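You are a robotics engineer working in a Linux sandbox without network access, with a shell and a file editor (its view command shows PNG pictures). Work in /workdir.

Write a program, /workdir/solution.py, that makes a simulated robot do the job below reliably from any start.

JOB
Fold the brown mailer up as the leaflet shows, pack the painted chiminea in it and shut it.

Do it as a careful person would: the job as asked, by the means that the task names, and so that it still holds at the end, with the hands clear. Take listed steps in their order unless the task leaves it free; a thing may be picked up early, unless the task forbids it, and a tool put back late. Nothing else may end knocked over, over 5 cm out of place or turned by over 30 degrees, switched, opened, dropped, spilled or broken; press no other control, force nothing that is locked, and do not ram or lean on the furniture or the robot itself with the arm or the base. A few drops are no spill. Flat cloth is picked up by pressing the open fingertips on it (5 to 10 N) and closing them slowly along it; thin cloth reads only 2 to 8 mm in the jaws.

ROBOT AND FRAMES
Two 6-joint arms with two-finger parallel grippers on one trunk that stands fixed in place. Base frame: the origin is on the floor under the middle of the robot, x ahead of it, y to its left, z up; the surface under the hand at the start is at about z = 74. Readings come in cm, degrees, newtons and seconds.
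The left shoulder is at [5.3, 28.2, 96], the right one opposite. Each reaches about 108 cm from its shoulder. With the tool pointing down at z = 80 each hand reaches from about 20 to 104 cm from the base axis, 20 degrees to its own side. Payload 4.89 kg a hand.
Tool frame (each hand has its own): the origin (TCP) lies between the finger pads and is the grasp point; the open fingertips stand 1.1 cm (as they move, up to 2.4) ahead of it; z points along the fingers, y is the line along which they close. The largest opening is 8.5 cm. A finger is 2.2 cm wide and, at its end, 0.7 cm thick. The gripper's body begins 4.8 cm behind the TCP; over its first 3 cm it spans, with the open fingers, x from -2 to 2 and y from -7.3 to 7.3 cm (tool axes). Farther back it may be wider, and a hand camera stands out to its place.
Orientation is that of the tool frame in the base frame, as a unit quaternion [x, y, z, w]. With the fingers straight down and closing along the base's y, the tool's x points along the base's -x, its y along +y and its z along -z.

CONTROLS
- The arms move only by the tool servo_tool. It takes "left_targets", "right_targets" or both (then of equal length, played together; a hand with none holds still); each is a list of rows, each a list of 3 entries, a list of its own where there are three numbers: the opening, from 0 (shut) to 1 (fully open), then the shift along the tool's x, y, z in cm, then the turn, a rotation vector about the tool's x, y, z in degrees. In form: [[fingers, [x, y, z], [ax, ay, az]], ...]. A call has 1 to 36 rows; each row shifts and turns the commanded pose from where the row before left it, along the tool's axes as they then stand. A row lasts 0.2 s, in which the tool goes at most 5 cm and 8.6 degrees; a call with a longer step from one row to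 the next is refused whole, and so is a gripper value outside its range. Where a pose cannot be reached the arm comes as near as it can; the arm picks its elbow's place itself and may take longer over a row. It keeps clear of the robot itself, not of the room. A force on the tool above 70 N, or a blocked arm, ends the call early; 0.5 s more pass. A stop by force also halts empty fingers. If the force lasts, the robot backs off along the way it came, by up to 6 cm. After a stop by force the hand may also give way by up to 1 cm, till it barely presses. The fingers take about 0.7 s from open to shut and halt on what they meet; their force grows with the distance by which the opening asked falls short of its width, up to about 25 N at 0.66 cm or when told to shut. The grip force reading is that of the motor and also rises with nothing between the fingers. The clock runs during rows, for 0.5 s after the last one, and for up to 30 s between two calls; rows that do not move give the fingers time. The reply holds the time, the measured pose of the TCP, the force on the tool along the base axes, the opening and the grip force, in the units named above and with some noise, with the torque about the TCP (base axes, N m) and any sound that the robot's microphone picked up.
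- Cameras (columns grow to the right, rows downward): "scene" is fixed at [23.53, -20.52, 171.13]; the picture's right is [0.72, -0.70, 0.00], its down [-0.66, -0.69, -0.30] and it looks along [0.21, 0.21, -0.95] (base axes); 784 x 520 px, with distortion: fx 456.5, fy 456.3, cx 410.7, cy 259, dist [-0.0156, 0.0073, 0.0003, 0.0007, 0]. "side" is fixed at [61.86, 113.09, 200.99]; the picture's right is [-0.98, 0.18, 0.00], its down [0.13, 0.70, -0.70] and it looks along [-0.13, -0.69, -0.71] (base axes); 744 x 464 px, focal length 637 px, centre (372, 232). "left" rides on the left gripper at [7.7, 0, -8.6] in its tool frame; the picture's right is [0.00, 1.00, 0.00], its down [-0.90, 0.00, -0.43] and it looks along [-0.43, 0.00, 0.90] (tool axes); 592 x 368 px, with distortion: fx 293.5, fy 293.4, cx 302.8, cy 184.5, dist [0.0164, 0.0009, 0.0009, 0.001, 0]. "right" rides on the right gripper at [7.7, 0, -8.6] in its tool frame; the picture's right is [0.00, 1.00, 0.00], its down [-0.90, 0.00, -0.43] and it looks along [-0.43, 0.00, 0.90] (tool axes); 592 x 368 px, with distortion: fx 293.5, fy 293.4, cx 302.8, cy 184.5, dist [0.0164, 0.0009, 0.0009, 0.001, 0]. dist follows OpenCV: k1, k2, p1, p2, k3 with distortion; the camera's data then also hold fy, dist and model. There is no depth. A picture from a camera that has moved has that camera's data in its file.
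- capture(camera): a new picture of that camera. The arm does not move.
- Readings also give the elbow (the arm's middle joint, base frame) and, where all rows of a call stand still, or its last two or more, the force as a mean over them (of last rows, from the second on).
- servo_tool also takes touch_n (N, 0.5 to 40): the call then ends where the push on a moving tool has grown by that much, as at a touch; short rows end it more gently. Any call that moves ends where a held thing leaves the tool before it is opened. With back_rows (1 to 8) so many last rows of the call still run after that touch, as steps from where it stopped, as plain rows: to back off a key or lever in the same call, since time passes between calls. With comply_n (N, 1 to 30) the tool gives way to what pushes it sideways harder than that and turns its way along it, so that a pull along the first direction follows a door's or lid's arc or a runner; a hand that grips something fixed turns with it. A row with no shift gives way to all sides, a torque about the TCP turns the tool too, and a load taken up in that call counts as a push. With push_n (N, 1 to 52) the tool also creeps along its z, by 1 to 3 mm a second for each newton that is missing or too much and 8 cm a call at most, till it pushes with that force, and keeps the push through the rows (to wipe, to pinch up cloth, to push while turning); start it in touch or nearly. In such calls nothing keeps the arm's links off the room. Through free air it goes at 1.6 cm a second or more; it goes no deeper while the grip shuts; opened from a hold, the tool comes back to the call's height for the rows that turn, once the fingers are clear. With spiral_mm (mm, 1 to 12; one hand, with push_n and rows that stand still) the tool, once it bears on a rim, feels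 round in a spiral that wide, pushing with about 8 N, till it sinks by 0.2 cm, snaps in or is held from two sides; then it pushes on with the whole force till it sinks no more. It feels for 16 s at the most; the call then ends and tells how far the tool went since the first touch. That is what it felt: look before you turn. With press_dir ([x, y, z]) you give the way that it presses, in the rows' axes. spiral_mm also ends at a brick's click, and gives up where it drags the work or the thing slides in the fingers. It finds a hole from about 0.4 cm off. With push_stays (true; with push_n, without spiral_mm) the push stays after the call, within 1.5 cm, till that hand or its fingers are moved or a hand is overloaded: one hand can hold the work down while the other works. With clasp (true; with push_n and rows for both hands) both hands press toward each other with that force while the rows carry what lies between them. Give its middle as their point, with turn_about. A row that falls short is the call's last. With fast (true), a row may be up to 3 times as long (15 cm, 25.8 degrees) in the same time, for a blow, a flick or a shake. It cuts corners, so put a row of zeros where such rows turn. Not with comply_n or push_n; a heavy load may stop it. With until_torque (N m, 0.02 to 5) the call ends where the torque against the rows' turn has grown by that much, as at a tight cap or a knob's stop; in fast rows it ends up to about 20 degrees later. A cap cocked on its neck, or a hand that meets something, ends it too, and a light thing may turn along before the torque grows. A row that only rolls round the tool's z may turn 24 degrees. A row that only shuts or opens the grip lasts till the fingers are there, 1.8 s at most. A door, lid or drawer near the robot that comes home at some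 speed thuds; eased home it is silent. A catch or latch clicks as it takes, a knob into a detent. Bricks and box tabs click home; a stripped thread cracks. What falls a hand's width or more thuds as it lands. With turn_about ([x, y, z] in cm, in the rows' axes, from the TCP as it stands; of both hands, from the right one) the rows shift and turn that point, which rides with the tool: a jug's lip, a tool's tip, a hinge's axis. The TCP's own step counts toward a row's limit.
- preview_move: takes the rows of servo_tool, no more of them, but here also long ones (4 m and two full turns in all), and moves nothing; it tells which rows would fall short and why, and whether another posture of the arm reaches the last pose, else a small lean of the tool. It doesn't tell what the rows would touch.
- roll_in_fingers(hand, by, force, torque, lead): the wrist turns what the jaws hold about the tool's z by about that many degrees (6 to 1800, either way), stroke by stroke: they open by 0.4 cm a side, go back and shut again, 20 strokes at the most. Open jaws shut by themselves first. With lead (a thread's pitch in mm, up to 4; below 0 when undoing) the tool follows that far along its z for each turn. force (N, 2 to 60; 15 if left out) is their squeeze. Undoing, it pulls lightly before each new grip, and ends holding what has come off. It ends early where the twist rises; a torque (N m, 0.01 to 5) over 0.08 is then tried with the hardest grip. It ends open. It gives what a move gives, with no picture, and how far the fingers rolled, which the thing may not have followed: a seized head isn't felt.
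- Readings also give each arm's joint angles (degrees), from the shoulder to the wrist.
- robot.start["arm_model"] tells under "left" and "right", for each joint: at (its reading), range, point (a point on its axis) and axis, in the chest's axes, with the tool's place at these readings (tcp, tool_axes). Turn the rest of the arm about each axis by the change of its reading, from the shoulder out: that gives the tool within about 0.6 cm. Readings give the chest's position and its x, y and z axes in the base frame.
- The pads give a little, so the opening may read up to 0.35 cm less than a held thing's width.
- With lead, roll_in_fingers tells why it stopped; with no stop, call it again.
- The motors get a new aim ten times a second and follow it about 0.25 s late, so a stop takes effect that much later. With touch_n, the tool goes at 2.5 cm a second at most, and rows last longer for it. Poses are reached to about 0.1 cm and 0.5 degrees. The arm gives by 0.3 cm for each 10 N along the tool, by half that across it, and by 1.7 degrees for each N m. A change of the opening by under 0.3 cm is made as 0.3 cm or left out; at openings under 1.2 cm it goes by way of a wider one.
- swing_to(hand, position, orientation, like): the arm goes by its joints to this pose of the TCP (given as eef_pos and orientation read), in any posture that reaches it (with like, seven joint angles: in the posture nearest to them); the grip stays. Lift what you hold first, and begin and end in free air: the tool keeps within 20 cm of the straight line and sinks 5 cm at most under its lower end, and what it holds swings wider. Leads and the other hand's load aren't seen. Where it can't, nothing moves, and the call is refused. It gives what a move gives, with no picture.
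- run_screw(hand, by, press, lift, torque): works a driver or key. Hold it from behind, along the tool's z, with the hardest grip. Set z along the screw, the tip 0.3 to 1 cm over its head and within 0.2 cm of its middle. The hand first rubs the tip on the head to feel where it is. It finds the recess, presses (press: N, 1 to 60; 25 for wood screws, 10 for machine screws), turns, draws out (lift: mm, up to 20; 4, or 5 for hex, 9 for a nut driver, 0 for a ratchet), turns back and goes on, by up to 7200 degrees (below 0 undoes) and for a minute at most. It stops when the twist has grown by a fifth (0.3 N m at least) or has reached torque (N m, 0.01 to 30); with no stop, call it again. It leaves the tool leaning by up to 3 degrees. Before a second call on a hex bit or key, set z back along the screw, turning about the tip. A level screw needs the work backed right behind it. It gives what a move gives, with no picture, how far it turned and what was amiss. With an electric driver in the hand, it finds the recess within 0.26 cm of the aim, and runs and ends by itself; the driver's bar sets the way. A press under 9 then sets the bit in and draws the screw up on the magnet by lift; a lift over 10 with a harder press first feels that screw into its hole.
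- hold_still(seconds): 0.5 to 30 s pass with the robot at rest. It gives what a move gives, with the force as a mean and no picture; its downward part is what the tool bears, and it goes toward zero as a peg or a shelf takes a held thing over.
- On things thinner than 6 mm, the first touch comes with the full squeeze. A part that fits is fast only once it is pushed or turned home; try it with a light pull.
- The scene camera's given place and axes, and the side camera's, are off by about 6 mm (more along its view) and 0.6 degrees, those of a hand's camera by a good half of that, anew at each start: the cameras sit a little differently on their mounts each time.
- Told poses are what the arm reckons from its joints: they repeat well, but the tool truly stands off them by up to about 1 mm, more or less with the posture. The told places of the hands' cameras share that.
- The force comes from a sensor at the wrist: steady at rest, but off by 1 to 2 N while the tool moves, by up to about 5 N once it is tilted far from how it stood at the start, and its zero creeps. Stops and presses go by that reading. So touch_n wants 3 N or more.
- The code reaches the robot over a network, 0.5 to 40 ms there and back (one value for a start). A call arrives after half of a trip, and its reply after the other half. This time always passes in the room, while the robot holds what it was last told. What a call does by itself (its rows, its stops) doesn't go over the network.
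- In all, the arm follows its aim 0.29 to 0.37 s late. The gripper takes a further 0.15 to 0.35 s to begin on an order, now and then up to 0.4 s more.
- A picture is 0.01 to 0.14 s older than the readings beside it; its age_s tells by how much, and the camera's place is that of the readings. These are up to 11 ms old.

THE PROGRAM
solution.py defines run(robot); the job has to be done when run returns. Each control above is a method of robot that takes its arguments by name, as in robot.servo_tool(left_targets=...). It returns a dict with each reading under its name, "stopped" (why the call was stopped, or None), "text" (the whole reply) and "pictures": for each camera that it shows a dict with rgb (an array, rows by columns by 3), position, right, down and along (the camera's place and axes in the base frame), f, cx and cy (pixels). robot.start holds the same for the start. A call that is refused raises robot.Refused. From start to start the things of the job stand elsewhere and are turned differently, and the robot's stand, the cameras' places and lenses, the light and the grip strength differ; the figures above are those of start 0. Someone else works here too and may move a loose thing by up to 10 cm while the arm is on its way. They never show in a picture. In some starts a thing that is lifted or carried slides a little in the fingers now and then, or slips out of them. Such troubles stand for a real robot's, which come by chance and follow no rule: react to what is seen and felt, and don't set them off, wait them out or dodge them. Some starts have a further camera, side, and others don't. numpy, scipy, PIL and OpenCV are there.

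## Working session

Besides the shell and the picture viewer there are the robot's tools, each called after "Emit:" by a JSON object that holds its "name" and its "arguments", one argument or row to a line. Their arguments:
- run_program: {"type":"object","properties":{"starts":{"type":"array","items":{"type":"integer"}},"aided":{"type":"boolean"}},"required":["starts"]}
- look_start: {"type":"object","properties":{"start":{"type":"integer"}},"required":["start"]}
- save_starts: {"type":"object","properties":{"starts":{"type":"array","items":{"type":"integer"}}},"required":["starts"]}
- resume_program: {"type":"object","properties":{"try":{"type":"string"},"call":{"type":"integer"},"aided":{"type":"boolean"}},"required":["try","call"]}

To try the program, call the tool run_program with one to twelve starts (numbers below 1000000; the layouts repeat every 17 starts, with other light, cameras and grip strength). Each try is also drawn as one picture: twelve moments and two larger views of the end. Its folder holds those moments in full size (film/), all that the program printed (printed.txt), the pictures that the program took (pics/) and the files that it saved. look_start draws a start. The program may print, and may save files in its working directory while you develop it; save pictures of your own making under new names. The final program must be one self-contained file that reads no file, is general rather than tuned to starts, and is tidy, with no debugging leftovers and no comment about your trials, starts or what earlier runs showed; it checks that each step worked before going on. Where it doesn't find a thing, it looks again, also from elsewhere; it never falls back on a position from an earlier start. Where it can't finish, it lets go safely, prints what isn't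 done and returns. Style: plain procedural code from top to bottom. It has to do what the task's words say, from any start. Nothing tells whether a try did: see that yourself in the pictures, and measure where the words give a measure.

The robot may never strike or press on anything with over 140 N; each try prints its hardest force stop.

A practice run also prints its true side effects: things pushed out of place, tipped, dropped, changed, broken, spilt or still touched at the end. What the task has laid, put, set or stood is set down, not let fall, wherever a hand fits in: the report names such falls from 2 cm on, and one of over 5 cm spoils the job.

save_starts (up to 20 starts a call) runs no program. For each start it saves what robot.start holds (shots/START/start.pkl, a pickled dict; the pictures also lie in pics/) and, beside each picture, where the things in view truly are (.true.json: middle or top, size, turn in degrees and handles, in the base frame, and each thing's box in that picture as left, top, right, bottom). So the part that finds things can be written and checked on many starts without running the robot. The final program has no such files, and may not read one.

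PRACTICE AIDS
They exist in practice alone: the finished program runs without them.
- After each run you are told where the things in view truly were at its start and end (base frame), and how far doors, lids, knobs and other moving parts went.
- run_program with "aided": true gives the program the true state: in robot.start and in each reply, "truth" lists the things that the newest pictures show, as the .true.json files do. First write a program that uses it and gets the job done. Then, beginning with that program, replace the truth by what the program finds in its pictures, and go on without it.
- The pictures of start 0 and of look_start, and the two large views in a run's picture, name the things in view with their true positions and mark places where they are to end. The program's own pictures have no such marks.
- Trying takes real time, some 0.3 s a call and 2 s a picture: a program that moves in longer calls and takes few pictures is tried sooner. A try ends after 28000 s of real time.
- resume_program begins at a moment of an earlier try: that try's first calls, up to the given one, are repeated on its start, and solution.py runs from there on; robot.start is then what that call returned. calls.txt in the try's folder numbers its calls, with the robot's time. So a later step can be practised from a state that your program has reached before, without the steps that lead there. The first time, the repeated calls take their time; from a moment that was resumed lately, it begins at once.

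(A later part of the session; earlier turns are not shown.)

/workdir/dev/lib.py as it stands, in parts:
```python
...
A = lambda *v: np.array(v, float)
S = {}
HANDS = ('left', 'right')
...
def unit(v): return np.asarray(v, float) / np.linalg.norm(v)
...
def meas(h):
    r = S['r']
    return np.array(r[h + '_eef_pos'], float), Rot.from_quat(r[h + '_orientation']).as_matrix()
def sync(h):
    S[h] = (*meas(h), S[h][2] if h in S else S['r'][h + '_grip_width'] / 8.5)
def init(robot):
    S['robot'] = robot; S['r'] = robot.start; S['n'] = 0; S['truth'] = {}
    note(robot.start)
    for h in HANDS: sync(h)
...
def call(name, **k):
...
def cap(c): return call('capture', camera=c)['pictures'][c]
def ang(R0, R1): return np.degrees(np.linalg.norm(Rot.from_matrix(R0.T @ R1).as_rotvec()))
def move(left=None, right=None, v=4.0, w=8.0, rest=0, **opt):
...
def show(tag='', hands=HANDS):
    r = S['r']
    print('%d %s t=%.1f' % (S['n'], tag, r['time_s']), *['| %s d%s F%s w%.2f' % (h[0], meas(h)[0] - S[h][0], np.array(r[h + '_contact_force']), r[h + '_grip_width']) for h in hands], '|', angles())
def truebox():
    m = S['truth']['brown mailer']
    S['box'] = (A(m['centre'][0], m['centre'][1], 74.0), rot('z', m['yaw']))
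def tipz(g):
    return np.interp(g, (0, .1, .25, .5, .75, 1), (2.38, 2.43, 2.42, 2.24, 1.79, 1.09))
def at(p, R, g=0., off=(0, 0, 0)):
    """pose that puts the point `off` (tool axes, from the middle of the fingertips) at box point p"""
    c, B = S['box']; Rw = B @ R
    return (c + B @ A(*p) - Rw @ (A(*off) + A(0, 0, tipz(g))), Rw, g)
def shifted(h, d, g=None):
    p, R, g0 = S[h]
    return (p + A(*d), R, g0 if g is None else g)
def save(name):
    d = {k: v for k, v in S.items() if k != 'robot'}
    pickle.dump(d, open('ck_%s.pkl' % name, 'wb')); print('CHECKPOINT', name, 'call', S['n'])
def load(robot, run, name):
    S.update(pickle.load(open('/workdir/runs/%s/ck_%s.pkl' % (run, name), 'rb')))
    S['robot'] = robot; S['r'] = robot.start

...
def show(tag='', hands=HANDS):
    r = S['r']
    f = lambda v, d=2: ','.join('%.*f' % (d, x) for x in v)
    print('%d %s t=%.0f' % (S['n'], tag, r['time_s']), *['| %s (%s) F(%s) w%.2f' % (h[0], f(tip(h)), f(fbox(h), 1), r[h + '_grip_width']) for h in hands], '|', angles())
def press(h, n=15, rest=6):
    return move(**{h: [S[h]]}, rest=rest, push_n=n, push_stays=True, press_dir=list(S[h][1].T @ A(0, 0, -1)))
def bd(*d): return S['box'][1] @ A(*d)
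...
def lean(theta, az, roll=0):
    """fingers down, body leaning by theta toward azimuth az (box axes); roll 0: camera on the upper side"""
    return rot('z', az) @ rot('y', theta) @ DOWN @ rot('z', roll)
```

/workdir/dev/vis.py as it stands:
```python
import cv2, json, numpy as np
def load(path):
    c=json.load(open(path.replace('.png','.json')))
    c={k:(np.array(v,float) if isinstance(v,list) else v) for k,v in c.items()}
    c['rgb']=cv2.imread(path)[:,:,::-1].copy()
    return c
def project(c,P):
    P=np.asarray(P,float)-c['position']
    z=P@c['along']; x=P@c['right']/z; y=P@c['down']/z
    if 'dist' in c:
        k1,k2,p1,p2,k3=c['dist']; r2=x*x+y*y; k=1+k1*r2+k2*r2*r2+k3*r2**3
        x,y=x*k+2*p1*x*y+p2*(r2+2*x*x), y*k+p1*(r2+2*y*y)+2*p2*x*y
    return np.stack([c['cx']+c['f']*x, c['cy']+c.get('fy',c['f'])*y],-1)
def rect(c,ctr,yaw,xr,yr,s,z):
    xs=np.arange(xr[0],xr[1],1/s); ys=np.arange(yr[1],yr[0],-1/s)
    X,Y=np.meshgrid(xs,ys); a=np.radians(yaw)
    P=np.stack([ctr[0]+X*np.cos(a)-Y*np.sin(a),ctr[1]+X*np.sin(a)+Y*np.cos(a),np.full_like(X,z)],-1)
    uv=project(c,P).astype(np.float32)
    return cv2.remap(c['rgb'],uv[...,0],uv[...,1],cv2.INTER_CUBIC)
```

```bash
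cd /workdir; cat >> dev/lib.py <<'EOF'

def _prism(poly, xw, step=.12):
    P = np.array(poly, float); out = []
    for a, b in zip(P, np.roll(P, -1, 0)):
        for t in np.linspace(0, 1, max(2, int(np.linalg.norm(b - a) / step) + 1)):
            q = a + (b - a) * t
            out += [(x, q[0], q[1]) for x in (-xw, 0, xw)]
    return out
def _link(a, b, r, xw):
    a, b = A(*a), A(*b); d = unit(b - a) * r; n = A(-d[1], d[0])
    return _prism([a - d, a - .7 * d + .7 * n, a + n, b + n, b + .7 * d + .7 * n, b + d, b + .7 * d - .7 * n, b - n, a - n, a - .7 * d - .7 * n], xw, .3)
_G = {}
def grip_points(g):
    """points on the gripper, tool axes, from the middle of the fingertips"""
    if g in _G: return _G[g]
    h = 4.25 * g; T = tipz(g)
    f = _prism([(h, 0), (h + .43, 0), (h + .7, -.35), (h + .7, -4.3), (h, -4.3)], 1.1)
    f += _prism([(h + .7, -.4), (h + 1.3, -1.0), (h + 1.3, -4.3), (h + .7, -4.3)], .75)
    f += _prism([(h + .1, -4.2), (h + 1.5, -4.1), (h + 3.0, -4.8), (h + 3.1, -5.8), (h + .1, -5.8)], 1.3, .3)
    f += _link((h + .8, -5.1), (1.3, -9.2 - T), .6, 1.9)
    e = (np.interp(g, (0, .5, 1), (5.8, 6.4, 6.5)), np.interp(g, (0, .5, 1), (-7.1, -8.3, -9.7)) - T)
    f += _link((h + 2.6, -5.3), e, .6, 1.2)
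    f = np.array(f); f = np.vstack([f, f * A(1, -1, 1)])
    b = _prism([(-2.5, -4.8), (2.5, -4.8), (4.2, -8.5), (-4.2, -8.5)], 2.0, .4)
    b += [(3.8 * np.cos(a), 3.8 * np.sin(a), z) for a in np.linspace(0, 6.28, 24) for z in np.arange(-9.5, -21, -1)]
    b += [(x, y, z) for x in np.linspace(-5.5, -3.3, 3) for y in np.linspace(-1.6, 1.6, 4) for z in np.linspace(-13, -8.3, 5)]
    b += [tuple(A(7.7, 0, -8.6) + a * A(-.43, 0, .9) + c * A(.9, 0, .43) + A(0, y, 0)) for a in np.linspace(-3.6, 0.2, 5) for c in np.linspace(-1.3, 1.3, 4) for y in np.linspace(-1.4, 1.4, 4)]
    _G[g] = np.vstack([f, np.array(b) - A(0, 0, T)])
    return _G[g]
def push_pose(hinge, u0, n0, phi, L, s, r, R, g=0., span=(-99, 99), gap=0., t=.14):
    """tip at radius r and s along the hinge, just touching the outer face of a panel of length L folded by phi from u0 toward n0"""
    u0, n0 = A(*u0), A(*n0); a = np.radians(phi)
    u = u0 * np.cos(a) + n0 * np.sin(a); n = n0 * np.cos(a) - u0 * np.sin(a); e = np.abs(np.cross(u0, n0))
    P = grip_points(g) @ R.T
    m = (P @ u + r <= L) & (P @ e + s >= span[0]) & (P @ e + s <= span[1])
    return at(A(*hinge) + e * s + u * r - n * ((P[m] @ n).max() + t + gap), R, g)
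EOF
cat > solution.py <<'EOF'
import sys; sys.path.insert(0,'/workdir/dev')
from lib import *
def run(robot):
    load(robot,'013_start3','a'); sync('right')
    RR=lean(30,-50,50)
    def F(phi):
        return push_pose((0,-5.13,.14),(0,-1,0),(0,0,1),phi,5.11,4,np.interp(phi,(0,20,60,90),(5.4,5.0,3.8,3.8)),RR)
    out=lambda w,d=(0,-1.5,0):(w[0]+bd(*d),w[1],w[2])
    for top in (10,20,45,70,90,110,130):
        if move(right=[out(F(0))]+[F(a) for a in np.arange(0,top+1,5)],rest=2)['bad']: return
        show('at %d'%top,['right'])
        move(right=[F(a) for a in np.arange(top,-1,-10)]+[out(F(0))],rest=2); show('back',['right'])
    call('hold_still',seconds=10); show('wait',['right'])
    cap('scene'); cap('side'); save('b')
EOF
python3 - <<'EOF'
import sys; sys.path.insert(0,'/workdir/dev')
from lib import *
S['box']=(A(0,0,0),np.eye(3))
RR=lean(30,-50,50)
for phi in (0,10,20,40,60,90):
  for r in (5.4,5.0,4.6,3.8):
    p,R,g=push_pose((0,-5.13,.14),(0,-1,0),(0,0,1),phi,5.11,4,r,RR); print(phi,r,p+R[:,2]*2.38,end=' | ')
  print()
EOF
```

```text
0 5.4 [  4.   -10.53 -15.93] | 0 5.0 [  4.   -10.13 -15.93] | 0 4.6 [  4.    -9.73 -15.93] | 0 3.8 [  4.    -8.93 -15.93] | 
10 5.4 [  4.   -13.29 -15.07] | 10 5.0 [  4.   -12.9  -15.14] | 10 4.6 [  4.   -12.51 -15.21] | 10 3.8 [  4.   -11.72 -15.34] | 
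20 5.4 [  4.   -10.75   0.5 ] | 20 5.0 [  4.   -14.06  -9.77] | 20 4.6 [  4.   -14.22 -11.38] | 20 3.8 [  4.   -14.32 -14.01] | 
40 5.4 [  4.   -10.1    2.62] | 40 5.0 [ 4.   -9.96  2.16] | 40 4.6 [ 4.   -9.79  1.75] | 40 3.8 [ 4.   -9.41  0.96] | 
60 5.4 [ 4.   -8.76  4.28] | 60 5.0 [ 4.  -8.8  3.8] | 60 4.6 [ 4.   -8.67  3.41] | 60 3.8 [ 4.   -8.35  2.67] | 
90 5.4 [ 4.   -4.27  5.54] | 90 5.0 [ 4.   -5.3   5.14] | 90 4.6 [ 4.   -6.31  4.74] | 90 3.8 [ 4.   -6.32  3.94] | 
```

```bash
cd /workdir; cat >> dev/lib.py <<'EOF'
def push_pose(hinge, u0, n0, phi, L, s, depth, R, g=0., span=(-99, 99), gap=0., t=.14):
    """fingertips `depth` past the free edge and s along the hinge, just touching the outer face of a panel of length L folded by phi from u0 toward n0"""
    u0, n0 = A(*u0), A(*n0); a = np.radians(phi)
    u = u0 * np.cos(a) + n0 * np.sin(a); n = n0 * np.cos(a) - u0 * np.sin(a); e = np.abs(np.cross(u0, n0))
    z = unit((R[:, 2] @ u, R[:, 2] @ n))
    m = unit(A(z[1], -z[0]) + A(0, 1)) if z[1] < 0 else A(0, 1)
    q = A(L, 0) + depth * (z if z[1] < 0 else A(-1, 0))
    P = grip_points(g) @ R.T
    P = P[(P @ e + s >= span[0]) & (P @ e + s <= span[1])]
    Q = np.column_stack([P @ u, P @ n]) + q
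    mm = np.where(np.abs(m) < 1e-6, 1e-6, m)
    t0, t1 = (A(0, -t) - Q) / mm, (A(L, t) - Q) / mm
    lo, hi = np.minimum(t0, t1).max(1), np.maximum(t0, t1).min(1)
    q = q + m * (lo[lo <= hi].min() - gap)
    return at(A(*hinge) + e * s + u * q[0] + n * q[1], R, g)
EOF
sed -i 's/np.interp(phi,(0,20,60,90),(5.4,5.0,3.8,3.8))/1.6/' solution.py
python3 - <<'EOF'
import sys; sys.path.insert(0,'/workdir/dev')
from lib import *
S['box']=(A(0,0,0),np.eye(3))
RR=lean(30,-50,50)
for phi in (0,10,20,40,60,70,90,110,130):
    p,R,g=push_pose((0,-5.13,.14),(0,-1,0),(0,0,1),phi,5.11,4,1.6,RR); print(phi,p+R[:,2]*2.38,end=' | ')
EOF
```

```text
0 [  4.   -10.43  -2.6 ] | 10 [  4.   -10.41  -1.58] | 20 [  4.   -10.23  -0.59] | 40 [ 4.   -9.48  1.15] | 60 [ 4.   -8.26  2.48] | 70 [ 4.   -7.59  2.98] | 90 [ 4.   -6.32  3.65] | 110 [ 4.   -4.86  3.78] | 130 [ 4.   -3.46  3.32] | 
```

Emit:
{"name": "resume_program", "arguments": {
  "try": "013_start3",
  "call": 73,
  "aided": true
}}

```text
start 3: the program ran to its end; ended at 163 s after 17 calls; force stops 0; side effects: order box is still touched; picture: runs/014_start3/film.png
truly, at the start (base frame, cm): brown mailer middle [54.5, 10.9, 74.1], turned -67.0 degrees; painted chiminea middle [65.7, -10.7, 75.3], turned -41.0 degrees; brown mailer inside top [54.9, 11.1, 74.3], turned -67.0 degrees; brown mailer left lid wing middle [65.0, 25.3, 74.1], turned to 0.0 degrees (shut 90.0, open 0.0); brown mailer left back ear middle [57.4, 23.3, 74.1], turned to 0.0 degrees (shut 90.0, open 0.0); brown mailer left inner wall middle [47.9, 26.1, 74.1], turned to -0.0 degrees (shut 90.0, open 0.0); brown mailer left wall top middle [49.0, 23.5, 74.1], turned to -0.0 degrees (shut 90.0, open 0.0); brown mailer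 left outer wall middle [50.2, 20.9, 74.1], turned to -0.0 degrees (shut 90.0, open 0.0); brown mailer lid middle [68.5, 16.9, 74.1], turned to -0.0 degrees (shut 90.0, open 0.0); brown mailer back wall middle [61.6, 14.0, 74.1], turned to -0.0 degrees (shut 90.0, open 0.0); brown mailer right inner wall middle [61.1, -4.3, 74.1], turned to 0.0 degrees (shut 90.0, open 0.0); brown mailer tuck flap middle [75.1, 19.8, 74.1], turned to -0.0 degrees (shut 90.0, open 0.0); brown mailer right front ear middle [51.6, -1.5, 74.1], turned to -0.0 degrees (shut 90.0, open 0.0); brown mailer right wall top middle [60.0, -1.8, 74.1], turned to -0.0 degrees (shut 90.0, open 0.0); brown mailer left front ear middle [43.5, 17.3, 74.1], turned to -0.0 degrees (shut 90.0, open 0.0); brown mailer right outer wall middle [58.8, 0.9, 74.1], turned to -0.0 degrees (shut 90.0, open 0.0)
truly, at the end (base frame, cm): brown mailer middle [43.8, 12.1, 74.1], turned -80.0 degrees; painted chiminea middle [65.7, -10.7, 75.3], turned -41.0 degrees; brown mailer inside top [44.2, 12.2, 74.3], turned -80.0 degrees; brown mailer left outer wall middle [41.8, 22.9, 74.2], turned to 0.4 degrees (shut 90.0, open 0.0); brown mailer left front ear middle [35.6, 21.0, 76.2], turned to 0.7 degrees (shut 90.0, open 0.0); brown mailer front wall middle [37.4, 11.0, 76.3], turned to 57.5 degrees (shut 90.0, open 0.0); brown mailer left wall top middle [41.3, 25.7, 74.2], turned to 0.0 degrees (shut 90.0, open 0.0); brown mailer right front ear middle [39.3, 0.9, 76.2], turned to 0.4 degrees (shut 90.0, open 0.0); brown mailer left back ear middle [49.4, 23.6, 74.2], turned to 0.7 degrees (shut 90.0, open 0.0); brown mailer back wall middle [51.4, 13.5, 74.2], turned to 0.0 degrees (shut 90.0, open 0.0);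 brown mailer left inner wall middle [40.8, 28.5, 74.2], turned to -0.0 degrees (shut 90.0, open 0.0); brown mailer right outer wall middle [45.8, 1.4, 74.2], turned to 0.2 degrees (shut 90.0, open 0.0); brown mailer right wall top middle [46.3, -1.4, 74.2], turned to -0.0 degrees (shut 90.0, open 0.0); brown mailer left lid wing middle [57.3, 23.8, 74.2], turned to 0.3 degrees (shut 90.0, open 0.0); brown mailer lid middle [58.8, 14.9, 74.2], turned to -0.0 degrees (shut 90.0, open 0.0); brown mailer right back ear middle [53.1, 3.5, 74.2], turned to 0.5 degrees (shut 90.0, open 0.0)
truly, parts that move: brown mailer left lid wing turns from 90 (shut) to 0 (open) degrees: 0 at the start, 0 to 0.3 on the way, 0.3 at the end; brown mailer left back ear turns from 90 (shut) to 0 (open) degrees: 0 at the start, 0 to 0.8 on the way, 0.7 at the end; brown mailer left inner wall turns from 90 (shut) to 0 (open) degrees: -0 at the start, -0 to -0 on the way, -0 at the end; brown mailer left wall top turns from 90 (shut) to 0 (open) degrees: -0 at the start, -0 to -0 on the way, 0 at the end; brown mailer left outer wall turns from 90 (shut) to 0 (open) degrees: -0 at the start, -0 to 0.5 on the way, 0.4 at the end; brown mailer lid turns from 90 (shut) to 0 (open) degrees: -0 at the start, -0 to -0 on the way, -0 at the end; brown mailer back wall turns from 90 (shut) to 0 (open) degrees: -0 at the start, -0 to 0.1 on the way, 0 at the end; brown mailer right inner wall turns from 90 (shut) to 0 (open) degrees: 0 at the start, 0 to 0 on the way, 0 at the end
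74 at 10 t=106 | r (4.04,-10.40,-1.55) F(-0.6,-2.0,-2.1) w0.00 | F=8 box [43.1, 11.8, 74.1] -86.0 t0
75 back t=108 | r (3.95,-11.91,-2.55) F(-1.0,-0.2,-0.1) w0.00 | F=1 box [43.1, 11.8, 74.1] -86.0 t0
76 at 20 t=110 | r (4.02,-10.31,-0.63) F(-0.1,-3.3,-3.1) w0.00 | F=14 box [43.2, 11.9, 74.1] -85.0 t0
77 back t=112 | r (3.97,-11.89,-2.57) F(-1.4,-0.1,0.3) w0.00 | box [43.2, 11.9, 74.1] -85.0 t0
78 at 45 t=115 | r (3.98,-9.22,1.48) F(-0.3,-3.2,-3.3) w0.00 | F=40 box [43.3, 11.9, 74.2] -85.0 t0
79 back t=117 | r (3.94,-11.88,-2.52) F(-1.2,-0.3,0.2) w0.00 | F=17 box [43.3, 11.9, 74.1] -85.0 t0
80 at 70 t=122 | r (4.01,-7.57,2.94) F(-1.3,-3.7,-3.1) w0.00 | F=63 box [43.4, 11.9, 74.2] -84.0 t0
81 back t=124 | r (3.86,-11.86,-2.58) F(-0.9,0.2,0.3) w0.00 | F=30 box [43.4, 11.9, 74.1] -84.0 t0
82 at 90 t=129 | r (3.99,-6.36,3.59) F(-0.9,-4.5,-2.5) w0.00 | F=77 box [43.6, 12.0, 74.1] -82.0 t0
83 back t=133 | r (3.92,-11.86,-2.58) F(-1.3,-0.2,0.1) w0.00 | F=38 box [43.6, 12.0, 74.1] -82.0 t0
84 at 110 t=138 | r (3.87,-4.94,3.83) F(-2.4,-4.3,0.4) w0.00 | F=95 box [43.7, 12.1, 74.1] -81.0 t0
85 back t=142 | r (3.89,-11.89,-2.65) F(-0.9,-0.3,0.2) w0.00 | F=48 box [43.7, 12.1, 74.1] -81.0 t0
86 at 130 t=149 | r (3.91,-3.52,3.62) F(-1.7,-8.2,6.9) w0.00 | F=111 box [43.8, 12.1, 74.1] -80.0 t0
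87 back t=153 | r (3.91,-11.93,-2.59) F(-0.9,0.3,0.1) w0.00 | F=58 box [43.8, 12.1, 74.1] -80.0 t0
88 wait t=163 | r (3.91,-11.94,-2.58) F(-1.0,-0.1,0.3) w0.00 | F=58 box [43.8, 12.1, 74.1] -80.0 t0
CHECKPOINT b call 90
```

```bash
cd /workdir; cat > solution.py <<'EOF'
import sys; sys.path.insert(0,'/workdir/dev')
from lib import *
def run(robot):
    load(robot,'014_start3','b'); sync('right'); truebox()
    move(left=[shifted('left',(0,0,2))]); RL=lean(35,170,90)
    move(left=[at((-4,2.5,3),RL)]);move(left=[at((-4,2.5,1),RL)]); press('left',20)
    def F(phi):
        RR=lean(np.interp(phi,(90,150),(30,20)),np.interp(phi,(90,150),(-50,-10)),50)
        return push_pose((0,-5.13,.14),(0,-1,0),(0,0,1),phi,5.11,4,1.2,RR)
    out=lambda w,d=(0,-1.5,0):(w[0]+bd(*d),w[1],w[2])
    move(right=[out(F(40))])
    for top in (110,120,130,140,150,160,170,176):
        truebox()
        if move(right=[F(a) for a in np.r_[np.arange(50,top,10),top]],rest=2)['bad']: return
        show('at %d'%top,['right'])
        move(right=[F(a) for a in np.arange(top,39,-10)],rest=2); show('back',['right'])
    call('hold_still',seconds=30); show('wait',['right'])
    cap('scene'); cap('side'); save('b')
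EOF
```

```text
(no output)
```

Emit:
{"name": "resume_program", "arguments": {
  "try": "014_start3",
  "call": 90,
  "aided": true
}}

```text
start 3: the program ran to its end; ended at 188 s after 12 calls; force stops 0; side effects: order box is still touched; order box front is still touched; picture: runs/015_start3/film.png
truly, at the start (base frame, cm): brown mailer middle [54.5, 10.9, 74.1], turned -67.0 degrees; painted chiminea middle [65.7, -10.7, 75.3], turned -41.0 degrees; brown mailer inside top [54.9, 11.1, 74.3], turned -67.0 degrees; brown mailer left lid wing middle [65.0, 25.3, 74.1], turned to 0.0 degrees (shut 90.0, open 0.0); brown mailer left back ear middle [57.4, 23.3, 74.1], turned to 0.0 degrees (shut 90.0, open 0.0); brown mailer left inner wall middle [47.9, 26.1, 74.1], turned to -0.0 degrees (shut 90.0, open 0.0); brown mailer left wall top middle [49.0, 23.5, 74.1], turned to -0.0 degrees (shut 90.0, open 0.0); brown mailer left outer wall middle [50.2, 20.9, 74.1], turned to -0.0 degrees (shut 90.0, open 0.0); brown mailer lid middle [68.5, 16.9, 74.1], turned to -0.0 degrees (shut 90.0, open 0.0); brown mailer back wall middle [61.6, 14.0, 74.1], turned to -0.0 degrees (shut 90.0, open 0.0); brown mailer right inner wall middle [61.1, -4.3, 74.1], turned to 0.0 degrees (shut 90.0, open 0.0); brown mailer tuck flap middle [75.1, 19.8, 74.1], turned to -0.0 degrees (shut 90.0, open 0.0); brown mailer right front ear middle [51.6, -1.5, 74.1], turned to -0.0 degrees (shut 90.0, open 0.0); brown mailer right wall top middle [60.0, -1.8, 74.1], turned to -0.0 degrees (shut 90.0, open 0.0); brown mailer left front ear middle [43.5, 17.3, 74.1], turned to -0.0 degrees (shut 90.0, open 0.0); brown mailer right outer wall middle [58.8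, 0.9, 74.1], turned to -0.0 degrees (shut 90.0, open 0.0)
truly, at the end (base frame, cm): brown mailer middle [44.0, 12.1, 74.1], turned -79.0 degrees; painted chiminea middle [65.7, -10.7, 75.3], turned -41.0 degrees; brown mailer inside top [44.4, 12.2, 74.3], turned -79.0 degrees; brown mailer front wall middle [40.7, 11.5, 75.9], turned to 135.3 degrees (shut 90.0, open 0.0); brown mailer left outer wall middle [41.8, 22.8, 74.1], turned to 0.0 degrees (shut 90.0, open 0.0); brown mailer right front ear middle [42.6, 1.4, 75.9], turned to -1.6 degrees (shut 90.0, open 0.0); brown mailer left back ear middle [49.4, 23.6, 74.2], turned to 0.7 degrees (shut 90.0, open 0.0); brown mailer back wall middle [51.5, 13.6, 74.2], turned to 0.1 degrees (shut 90.0, open 0.0); brown mailer left front ear middle [38.6, 21.5, 75.9], turned to -1.6 degrees (shut 90.0, open 0.0); brown mailer right outer wall middle [46.1, 1.4, 74.2], turned to 0.0 degrees (shut 90.0, open 0.0); brown mailer left wall top middle [41.3, 25.6, 74.2], turned to 0.0 degrees (shut 90.0, open 0.0); brown mailer right wall top middle [46.7, -1.4, 74.2], turned to -0.0 degrees (shut 90.0, open 0.0); brown mailer left inner wall middle [40.7, 28.4, 74.2], turned to -0.0 degrees (shut 90.0, open 0.0); brown mailer right back ear middle [53.4, 3.6, 74.2], turned to 0.5 degrees (shut 90.0, open 0.0); brown mailer left lid wing middle [57.2, 24.0, 74.2], turned to 0.3 degrees (shut 90.0, open 0.0); brown mailer right inner wall middle [47.2, -4.1, 74.2], turned to -0.0 degrees (shut 90.0, open 0.0)
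truly, parts that move: brown mailer left lid wing turns from 90 (shut) to 0 (open) degrees: 0 at the start, 0 to 0.3 on the way, 0.3 at the end; brown mailer left back ear turns from 90 (shut) to 0 (open) degrees: 0 at the start, 0 to 0.8 on the way, 0.7 at the end; brown mailer left inner wall turns from 90 (shut) to 0 (open) degrees: -0 at the start, -0 to -0 on the way, -0 at the end; brown mailer left wall top turns from 90 (shut) to 0 (open) degrees: -0 at the start, -0 to -0 on the way, 0 at the end; brown mailer left outer wall turns from 90 (shut) to 0 (open) degrees: -0 at the start, -0 to 0.5 on the way, 0 at the end; brown mailer lid turns from 90 (shut) to 0 (open) degrees: -0 at the start, -0 to -0 on the way, -0 at the end; brown mailer back wall turns from 90 (shut) to 0 (open) degrees: -0 at the start, -0 to 0.1 on the way, 0.1 at the end; brown mailer right inner wall turns from 90 (shut) to 0 (open) degrees: 0 at the start, 0 to 0 on the way, -0 at the end
96 at 110 t=172 | r (3.94,-4.81,4.19) F(-0.6,-3.5,-0.6) w0.00 | F=109 box [43.9, 12.1, 74.1] -79.0 t0
97 back t=174 | r (4.03,-9.65,1.46) F(-0.9,-0.3,-0.3) w0.00 | F=60 box [43.9, 12.1, 74.1] -79.0 t0
98 at 120 t=177 | r (3.94,-4.07,4.09) F(-1.0,-3.8,-0.3) w0.00 | F=119 box [44.0, 12.1, 74.1] -79.0 t0
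99 back t=180 | r (4.07,-9.60,1.49) F(-0.9,-0.0,0.1) w0.00 | F=64 box [44.0, 12.1, 74.1] -79.0 t0
100 at 130 t=182 | r (3.93,-3.36,3.76) F(-0.7,-2.8,0.7) w0.00 | F=130 box [44.0, 12.1, 74.1] -79.0 t0
101 back t=185 | r (3.97,-9.65,1.49) F(-0.8,-0.8,0.3) w0.00 | F=70 box [44.0, 12.1, 74.1] -79.0 t0
   #102 right hand out of reach, approached as far as the arm can: row 10 (row 10: joint 6 at its end (1 is at the shoulder); short by 0.3 cm and 3.0 degrees)
```

```bash
cd /workdir
cat >> dev/lib.py <<'EOF'

def fk(h, q):
    m = S['arm'][h]; R = np.eye(3); t = np.zeros(3); pts = []; axes = []
    for i in range(7):
        a, p = A(*m['axis'][i]), A(*m['point'][i]) + A(0, 0, 96)
        pts.append(R @ p + t); axes.append(R @ a)
        if i != 2:
            Q = Rot.from_rotvec(unit(a) * np.radians(q[i] - m['at'][i])).as_matrix()
            t = t + R @ (p - Q @ p); R = R @ Q
    return R @ (A(*m['tcp']) + A(0, 0, 96)) + t, R @ np.array(m['tool_axes']).T, np.array(pts), np.array(axes)
def ik(h, p, R, q):
    q = np.array(q, float)
    for _ in range(60):
        p1, R1, pts, axes = fk(h, q)
        e = np.r_[p - p1, 30 * Rot.from_matrix(R @ R1.T).as_rotvec()]
        if np.linalg.norm(e) < .02: break
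        J = np.vstack([np.cross(axes, p1 - pts).T, 30 * axes.T])
        d = J.T @ np.linalg.solve(J @ J.T + .5 * np.eye(6), e)
        q += np.degrees(d * min(1, .3 / np.abs(d).max()))
    return q, np.linalg.norm(e)
EOF
sed -i "s/    note(robot.start)/    note(robot.start); S['arm'] = robot.start.get('arm_model')/" dev/lib.py
cat > solution.py <<'EOF'
import sys; sys.path.insert(0,'/workdir/dev')
from lib import *
def run(robot):
    load(robot,'014_start3','b'); sync('right'); truebox()
    move(left=[shifted('left',(0,0,2))]); RL=lean(35,170,90)
    move(left=[at((-4,2.5,3),RL)]);move(left=[at((-4,2.5,1),RL)]); press('left',20)
    def F(phi):
        az=np.interp(phi,(90,150),(-40,-10))
        RR=lean(np.interp(phi,(90,150),(25,20)),az,az+10)
        return push_pose((0,-5.13,.14),(0,-1,0),(0,0,1),phi,5.11,4,1.2,RR)
    move(right=[shifted('right',(0,0,8))]); move(right=[at((4,-11,6),lean(25,-40,-30)),F(50)])
    for top in (140,150,160,170,176):
        truebox()
        if move(right=[F(a) for a in np.r_[np.arange(50,top,10),top]],rest=2)['bad']: return
        show('at %d'%top,['right'])
        move(right=[F(a) for a in np.arange(top,49,-10)],rest=2); show('back',['right'])
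    call('hold_still',seconds=30); show('wait',['right'])
    cap('scene'); cap('side'); save('b')
EOF
```

```text
(no output)
```

Emit:
{"name": "resume_program", "arguments": {
  "try": "014_start3",
  "call": 90,
  "aided": true
}}

```text
start 3: the program ran to its end; ended at 172 s after 7 calls; force stops 0; side effects: order box is still touched; picture: runs/016_start3/film.png
truly, at the start (base frame, cm): brown mailer middle [54.5, 10.9, 74.1], turned -67.0 degrees; painted chiminea middle [65.7, -10.7, 75.3], turned -41.0 degrees; brown mailer inside top [54.9, 11.1, 74.3], turned -67.0 degrees; brown mailer left lid wing middle [65.0, 25.3, 74.1], turned to 0.0 degrees (shut 90.0, open 0.0); brown mailer left back ear middle [57.4, 23.3, 74.1], turned to 0.0 degrees (shut 90.0, open 0.0); brown mailer left inner wall middle [47.9, 26.1, 74.1], turned to -0.0 degrees (shut 90.0, open 0.0); brown mailer left wall top middle [49.0, 23.5, 74.1], turned to -0.0 degrees (shut 90.0, open 0.0); brown mailer left outer wall middle [50.2, 20.9, 74.1], turned to -0.0 degrees (shut 90.0, open 0.0); brown mailer lid middle [68.5, 16.9, 74.1], turned to -0.0 degrees (shut 90.0, open 0.0); brown mailer back wall middle [61.6, 14.0, 74.1], turned to -0.0 degrees (shut 90.0, open 0.0); brown mailer right inner wall middle [61.1, -4.3, 74.1], turned to 0.0 degrees (shut 90.0, open 0.0); brown mailer tuck flap middle [75.1, 19.8, 74.1], turned to -0.0 degrees (shut 90.0, open 0.0); brown mailer right front ear middle [51.6, -1.5, 74.1], turned to -0.0 degrees (shut 90.0, open 0.0); brown mailer right wall top middle [60.0, -1.8, 74.1], turned to -0.0 degrees (shut 90.0, open 0.0); brown mailer left front ear middle [43.5, 17.3, 74.1], turned to -0.0 degrees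 (shut 90.0, open 0.0); brown mailer right outer wall middle [58.8, 0.9, 74.1], turned to -0.0 degrees (shut 90.0, open 0.0)
truly, at the end (base frame, cm): brown mailer middle [43.8, 12.1, 74.1], turned -80.0 degrees; painted chiminea middle [65.7, -10.7, 75.3], turned -41.0 degrees; brown mailer inside top [44.2, 12.2, 74.3], turned -80.0 degrees; brown mailer left outer wall middle [41.8, 22.9, 74.2], turned to 0.4 degrees (shut 90.0, open 0.0); brown mailer left back ear middle [49.4, 23.5, 74.2], turned to 0.7 degrees (shut 90.0, open 0.0); brown mailer back wall middle [51.4, 13.5, 74.1], turned to 0.0 degrees (shut 90.0, open 0.0); brown mailer left wall top middle [41.3, 25.7, 74.2], turned to 0.0 degrees (shut 90.0, open 0.0); brown mailer front wall middle [37.4, 11.0, 76.3], turned to 57.4 degrees (shut 90.0, open 0.0); brown mailer left front ear middle [35.6, 21.0, 76.2], turned to 0.7 degrees (shut 90.0, open 0.0); brown mailer right front ear middle [39.3, 0.9, 76.2], turned to 0.4 degrees (shut 90.0, open 0.0); brown mailer left inner wall middle [40.8, 28.5, 74.2], turned to -0.0 degrees (shut 90.0, open 0.0); brown mailer left lid wing middle [57.3, 23.8, 74.2], turned to 0.3 degrees (shut 90.0, open 0.0); brown mailer lid middle [58.8, 14.9, 74.2], turned to -0.0 degrees (shut 90.0, open 0.0); brown mailer right back ear middle [53.1, 3.5, 74.2], turned to 0.5 degrees (shut 90.0, open 0.0); brown mailer right outer wall middle [45.8, 1.4, 74.2], turned to 0.2 degrees (shut 90.0, open 0.0); brown mailer right wall top middle [46.3, -1.4, 74.2], turned to -0.0 degrees (shut 90.0, open 0.0)
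truly, parts that move: brown mailer left lid wing turns from 90 (shut) to 0 (open) degrees: 0 at the start, 0 to 0.3 on the way, 0.3 at the end; brown mailer left back ear turns from 90 (shut) to 0 (open) degrees: 0 at the start, 0 to 0.7 on the way, 0.7 at the end; brown mailer left inner wall turns from 90 (shut) to 0 (open) degrees: -0 at the start, -0 to -0 on the way, -0 at the end; brown mailer left wall top turns from 90 (shut) to 0 (open) degrees: -0 at the start, -0 to -0 on the way, 0 at the end; brown mailer left outer wall turns from 90 (shut) to 0 (open) degrees: -0 at the start, -0 to 0.4 on the way, 0.4 at the end; brown mailer lid turns from 90 (shut) to 0 (open) degrees: -0 at the start, -0 to -0 on the way, -0 at the end; brown mailer back wall turns from 90 (shut) to 0 (open) degrees: -0 at the start, -0 to -0 on the way, 0 at the end; brown mailer right inner wall turns from 90 (shut) to 0 (open) degrees: 0 at the start, 0 to 0 on the way, 0 at the end
   #96 right hand out of reach, approached as far as the arm can: row 7 (row 7: joint 6 at its end (1 is at the shoulder); short by 0.3 cm and 8.0 degrees)
   #97 right hand out of reach, approached as far as the arm can: row 1 (row 1: joint 6 at its end (1 is at the shoulder); short by 0.8 cm and 8.0 degrees)
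```

```bash
cd /workdir; cat >> dev/lib.py <<'EOF'
def joints(h): return A(*S['r'][h + '_joint angles'])
def solve(h, p, R, q=None):
    q = joints(h) if q is None else q
    p0, R0 = fk(h, q)[:2]
    tilt = Rot.align_vectors([R[:, 2]], [R0[:, 2]])[0]
    for t in (.25, .5, .75, 1):
        q, e = ik(h, p0 + (p - p0) * t, Rot.from_rotvec(tilt.as_rotvec() * t).as_matrix() @ R0, q)
    M = fk(h, q)[1].T @ R
    q[6] = (q[6] - np.degrees(np.arctan2(M[1, 0], M[0, 0])) + 180) % 360 - 180
    return ik(h, p, R, q)
def way(h, pose, n=6):
    """straight way for the TCP with the wrist turning inside its range"""
    p0, R0, g0 = S[h]; p1, R1, g1 = pose
    q0 = joints(h); q1 = solve(h, p1, R1)[0]
    return [(p0 + (p1 - p0) * t, fk(h, q0 + (q1 - q0) * t)[1], g1) for t in np.arange(1, n) / n] + [pose]
def go(left=None, right=None, **k):
    return move(**{h: way(h, w) for h, w in (('left', left), ('right', right)) if w is not None}, **k)
EOF
python3 - <<'EOF'
import sys; sys.path.insert(0,'/workdir/dev')
from lib import *
S.update(pickle.load(open('/workdir/runs/014_start3/ck_b.pkl','rb')))
S['arm']=pickle.load(open('/workdir/shots/3/start.pkl','rb'))['arm_model']
for h in HANDS: print(joints(h),fk(h,joints(h))[0],meas(h)[0],ang(fk(h,joints(h))[1],meas(h)[1]))
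for R in (lean(25,-40,-30),lean(20,-10,0)): print(solve('right',*at((4,-11,6),R)[:2]))
EOF
sed -i "s/move(right=\[at((4,-11,6),lean(25,-40,-30)),F(50)\])/go(right=at((4,-11,8),lean(25,-40,-30))); move(right=[at((4,-11,3),lean(25,-40,-30)),F(50)])/; s/load(robot,'014_start3','b');/load(robot,'014_start3','b'); S['arm']=pickle.load(open('\/workdir\/shots\/3\/start.pkl','rb'))['arm_model'];/" solution.py
```

```text
[ -0.4  20.9   0.  142.9 160.   60.3  -7.3] [40.86 16.85 76.42] [40.93 16.87 76.44] 0.19950240799189364
[  50.1   40.4    0.   133.1  203.6   93.  -124.5] [30.53  6.25 73.52] [30.5   6.23 73.48] 0.09355010410051104
(array([  46.26,   22.69,    0.  ,  131.57,  179.06,   86.74, -217.03]), np.float64(0.0023462354206842985))
(array([  41.2 ,   20.84,    0.  ,  127.37,  163.16,   76.56, -221.03]), np.float64(0.0006791809954074761))
```

Emit:
{"name": "resume_program", "arguments": {
  "try": "014_start3",
  "call": 90,
  "aided": true
}}

```text
start 3: the program ran to its end; ended at 243 s after 20 calls; force stops 0; side effects: order box is still touched; picture: runs/017_start3/film.png
truly, at the start (base frame, cm): brown mailer middle [54.5, 10.9, 74.1], turned -67.0 degrees; painted chiminea middle [65.7, -10.7, 75.3], turned -41.0 degrees; brown mailer inside top [54.9, 11.1, 74.3], turned -67.0 degrees; brown mailer left lid wing middle [65.0, 25.3, 74.1], turned to 0.0 degrees (shut 90.0, open 0.0); brown mailer left back ear middle [57.4, 23.3, 74.1], turned to 0.0 degrees (shut 90.0, open 0.0); brown mailer left inner wall middle [47.9, 26.1, 74.1], turned to -0.0 degrees (shut 90.0, open 0.0); brown mailer left wall top middle [49.0, 23.5, 74.1], turned to -0.0 degrees (shut 90.0, open 0.0); brown mailer left outer wall middle [50.2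, 20.9, 74.1], turned to -0.0 degrees (shut 90.0, open 0.0); brown mailer lid middle [68.5, 16.9, 74.1], turned to -0.0 degrees (shut 90.0, open 0.0); brown mailer back wall middle [61.6, 14.0, 74.1], turned to -0.0 degrees (shut 90.0, open 0.0); brown mailer right inner wall middle [61.1, -4.3, 74.1], turned to 0.0 degrees (shut 90.0, open 0.0); brown mailer tuck flap middle [75.1, 19.8, 74.1], turned to -0.0 degrees (shut 90.0, open 0.0); brown mailer right front ear middle [51.6, -1.5, 74.1], turned to -0.0 degrees (shut 90.0, open 0.0); brown mailer right wall top middle [60.0, -1.8, 74.1], turned to -0.0 degrees (shut 90.0, open 0.0); brown mailer left front ear middle [43.5, 17.3, 74.1], turned to -0.0 degrees (shut 90.0, open 0.0); brown mailer right outer wall middle [58.8, 0.9, 74.1], turned to -0.0 degrees (shut 90.0, open 0.0)
truly, at the end (base frame, cm): brown mailer middle [44.9, 12.0, 74.1], turned -73.0 degrees; painted chiminea middle [65.7, -10.7, 75.3], turned -41.0 degrees; brown mailer inside top [45.3, 12.1, 74.3], turned -73.0 degrees; brown mailer left outer wall middle [41.8, 22.5, 74.2], turned to 0.6 degrees (shut 90.0, open 0.0); brown mailer right front ear middle [41.4, 0.8, 76.6], turned to -38.8 degrees (shut 90.0, open 0.0); brown mailer front wall middle [40.0, 10.6, 76.7], turned to 91.3 degrees (shut 90.0, open 0.0); brown mailer left back ear middle [49.2, 24.0, 74.2], turned to 1.2 degrees (shut 90.0, open 0.0); brown mailer back wall middle [52.3, 14.2, 74.2], turned to 0.4 degrees (shut 90.0, open 0.0); brown mailer left wall top middle [40.9, 25.2, 74.2], turned to -0.2 degrees (shut 90.0, open 0.0); brown mailer left front ear middle [35.9, 19.5, 76.6], turned to -38.8 degrees (shut 90.0, open 0.0); brown mailer left inner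 wall middle [40.1, 27.9, 74.2], turned to -0.2 degrees (shut 90.0, open 0.0); brown mailer right outer wall middle [48.0, 1.6, 74.2], turned to 0.8 degrees (shut 90.0, open 0.0); brown mailer left lid wing middle [57.0, 25.0, 74.2], turned to 0.3 degrees (shut 90.0, open 0.0); brown mailer lid middle [59.5, 16.4, 74.2], turned to -0.5 degrees (shut 90.0, open 0.0); brown mailer right wall top middle [48.8, -1.2, 74.2], turned to -0.1 degrees (shut 90.0, open 0.0); brown mailer right inner wall middle [49.6, -3.9, 74.3], turned to -0.0 degrees (shut 90.0, open 0.0)
truly, parts that move: brown mailer left lid wing turns from 90 (shut) to 0 (open) degrees: 0 at the start, 0 to 0.3 on the way, 0.3 at the end; brown mailer left back ear turns from 90 (shut) to 0 (open) degrees: 0 at the start, 0 to 1.3 on the way, 1.2 at the end; brown mailer left inner wall turns from 90 (shut) to 0 (open) degrees: -0 at the start, -0.2 to -0 on the way, -0.2 at the end; brown mailer left wall top turns from 90 (shut) to 0 (open) degrees: -0 at the start, -0.2 to -0 on the way, -0.2 at the end; brown mailer left outer wall turns from 90 (shut) to 0 (open) degrees: -0 at the start, -0 to 0.9 on the way, 0.6 at the end; brown mailer lid turns from 90 (shut) to 0 (open) degrees: -0 at the start, -0.5 to -0 on the way, -0.5 at the end; brown mailer back wall turns from 90 (shut) to 0 (open) degrees: -0 at the start, -0 to 0.4 on the way, 0.4 at the end; brown mailer right inner wall turns from 90 (shut) to 0 (open) degrees: 0 at the start, 0 to 0 on the way, -0 at the end
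98 at 140 t=181 | r (3.93,-2.66,3.22) F(0.5,-5.2,1.7) w0.00 | F=136 LFe=-2 RFe=-2 box [43.9, 12.1, 74.1] -79.0 t0
99 back t=184 | r (3.97,-9.45,2.13) F(-0.4,-0.2,0.0) w0.00 | F=71 LFe=-1 RFe=-1 box [43.9, 12.1, 74.1] -79.0 t0
100 at 150 t=187 | r (3.87,-2.07,2.93) F(-0.9,-5.2,7.2) w0.00 | F=141 LFe=-13 RFe=-13 LBe=1 box [44.3, 12.1, 74.1] -77.0 t0
101 back t=190 | r (3.98,-9.43,2.18) F(-0.9,-0.4,0.1) w0.00 | F=76 LFe=-1 LBe=1 box [44.3, 12.1, 74.1] -77.0 t0
102 at 160 t=194 | r (3.88,-1.80,2.55) F(-0.6,-10.6,12.3) w0.00 | F=147 LFe=-28 RFe=-28 LBe=1 box [44.6, 12.1, 74.1] -75.0 t0
103 back t=197 | r (3.91,-9.43,2.21) F(-0.9,-0.8,0.0) w0.00 | F=81 LFe=-11 RFe=-11 LBe=1 box [44.6, 12.1, 74.1] -75.0 t0
104 at 170 t=201 | r (3.85,-1.47,1.93) F(-0.7,-7.0,12.9) w0.00 | F=159 LFe=-68 RFe=-68 LBe=1 box [44.9, 12.0, 74.1] -74.0 t0
105 back t=205 | r (3.93,-9.45,2.21) F(-0.7,-0.4,0.2) w0.00 | F=87 LFe=-34 RFe=-34 LBe=1 box [44.8, 12.0, 74.1] -74.0 t0
106 at 176 t=208 | r (3.90,-1.57,1.79) F(0.8,-15.1,20.2) w0.00 | F=161 LFe=-79 RFe=-79 LBe=1 box [44.9, 12.0, 74.1] -73.0 t0
107 back t=212 | r (3.91,-9.08,2.62) F(-0.5,-0.2,0.0) w0.00 | F=91 LFe=-39 RFe=-39 LBe=1 box [44.9, 12.0, 74.1] -73.0 t0
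108 wait t=242 | r (3.91,-9.08,2.63) F(-0.8,-0.4,-0.3) w0.00 | F=91 LFe=-39 RFe=-39 LBe=1 box [44.9, 12.0, 74.1] -73.0 t0
CHECKPOINT b call 110
```

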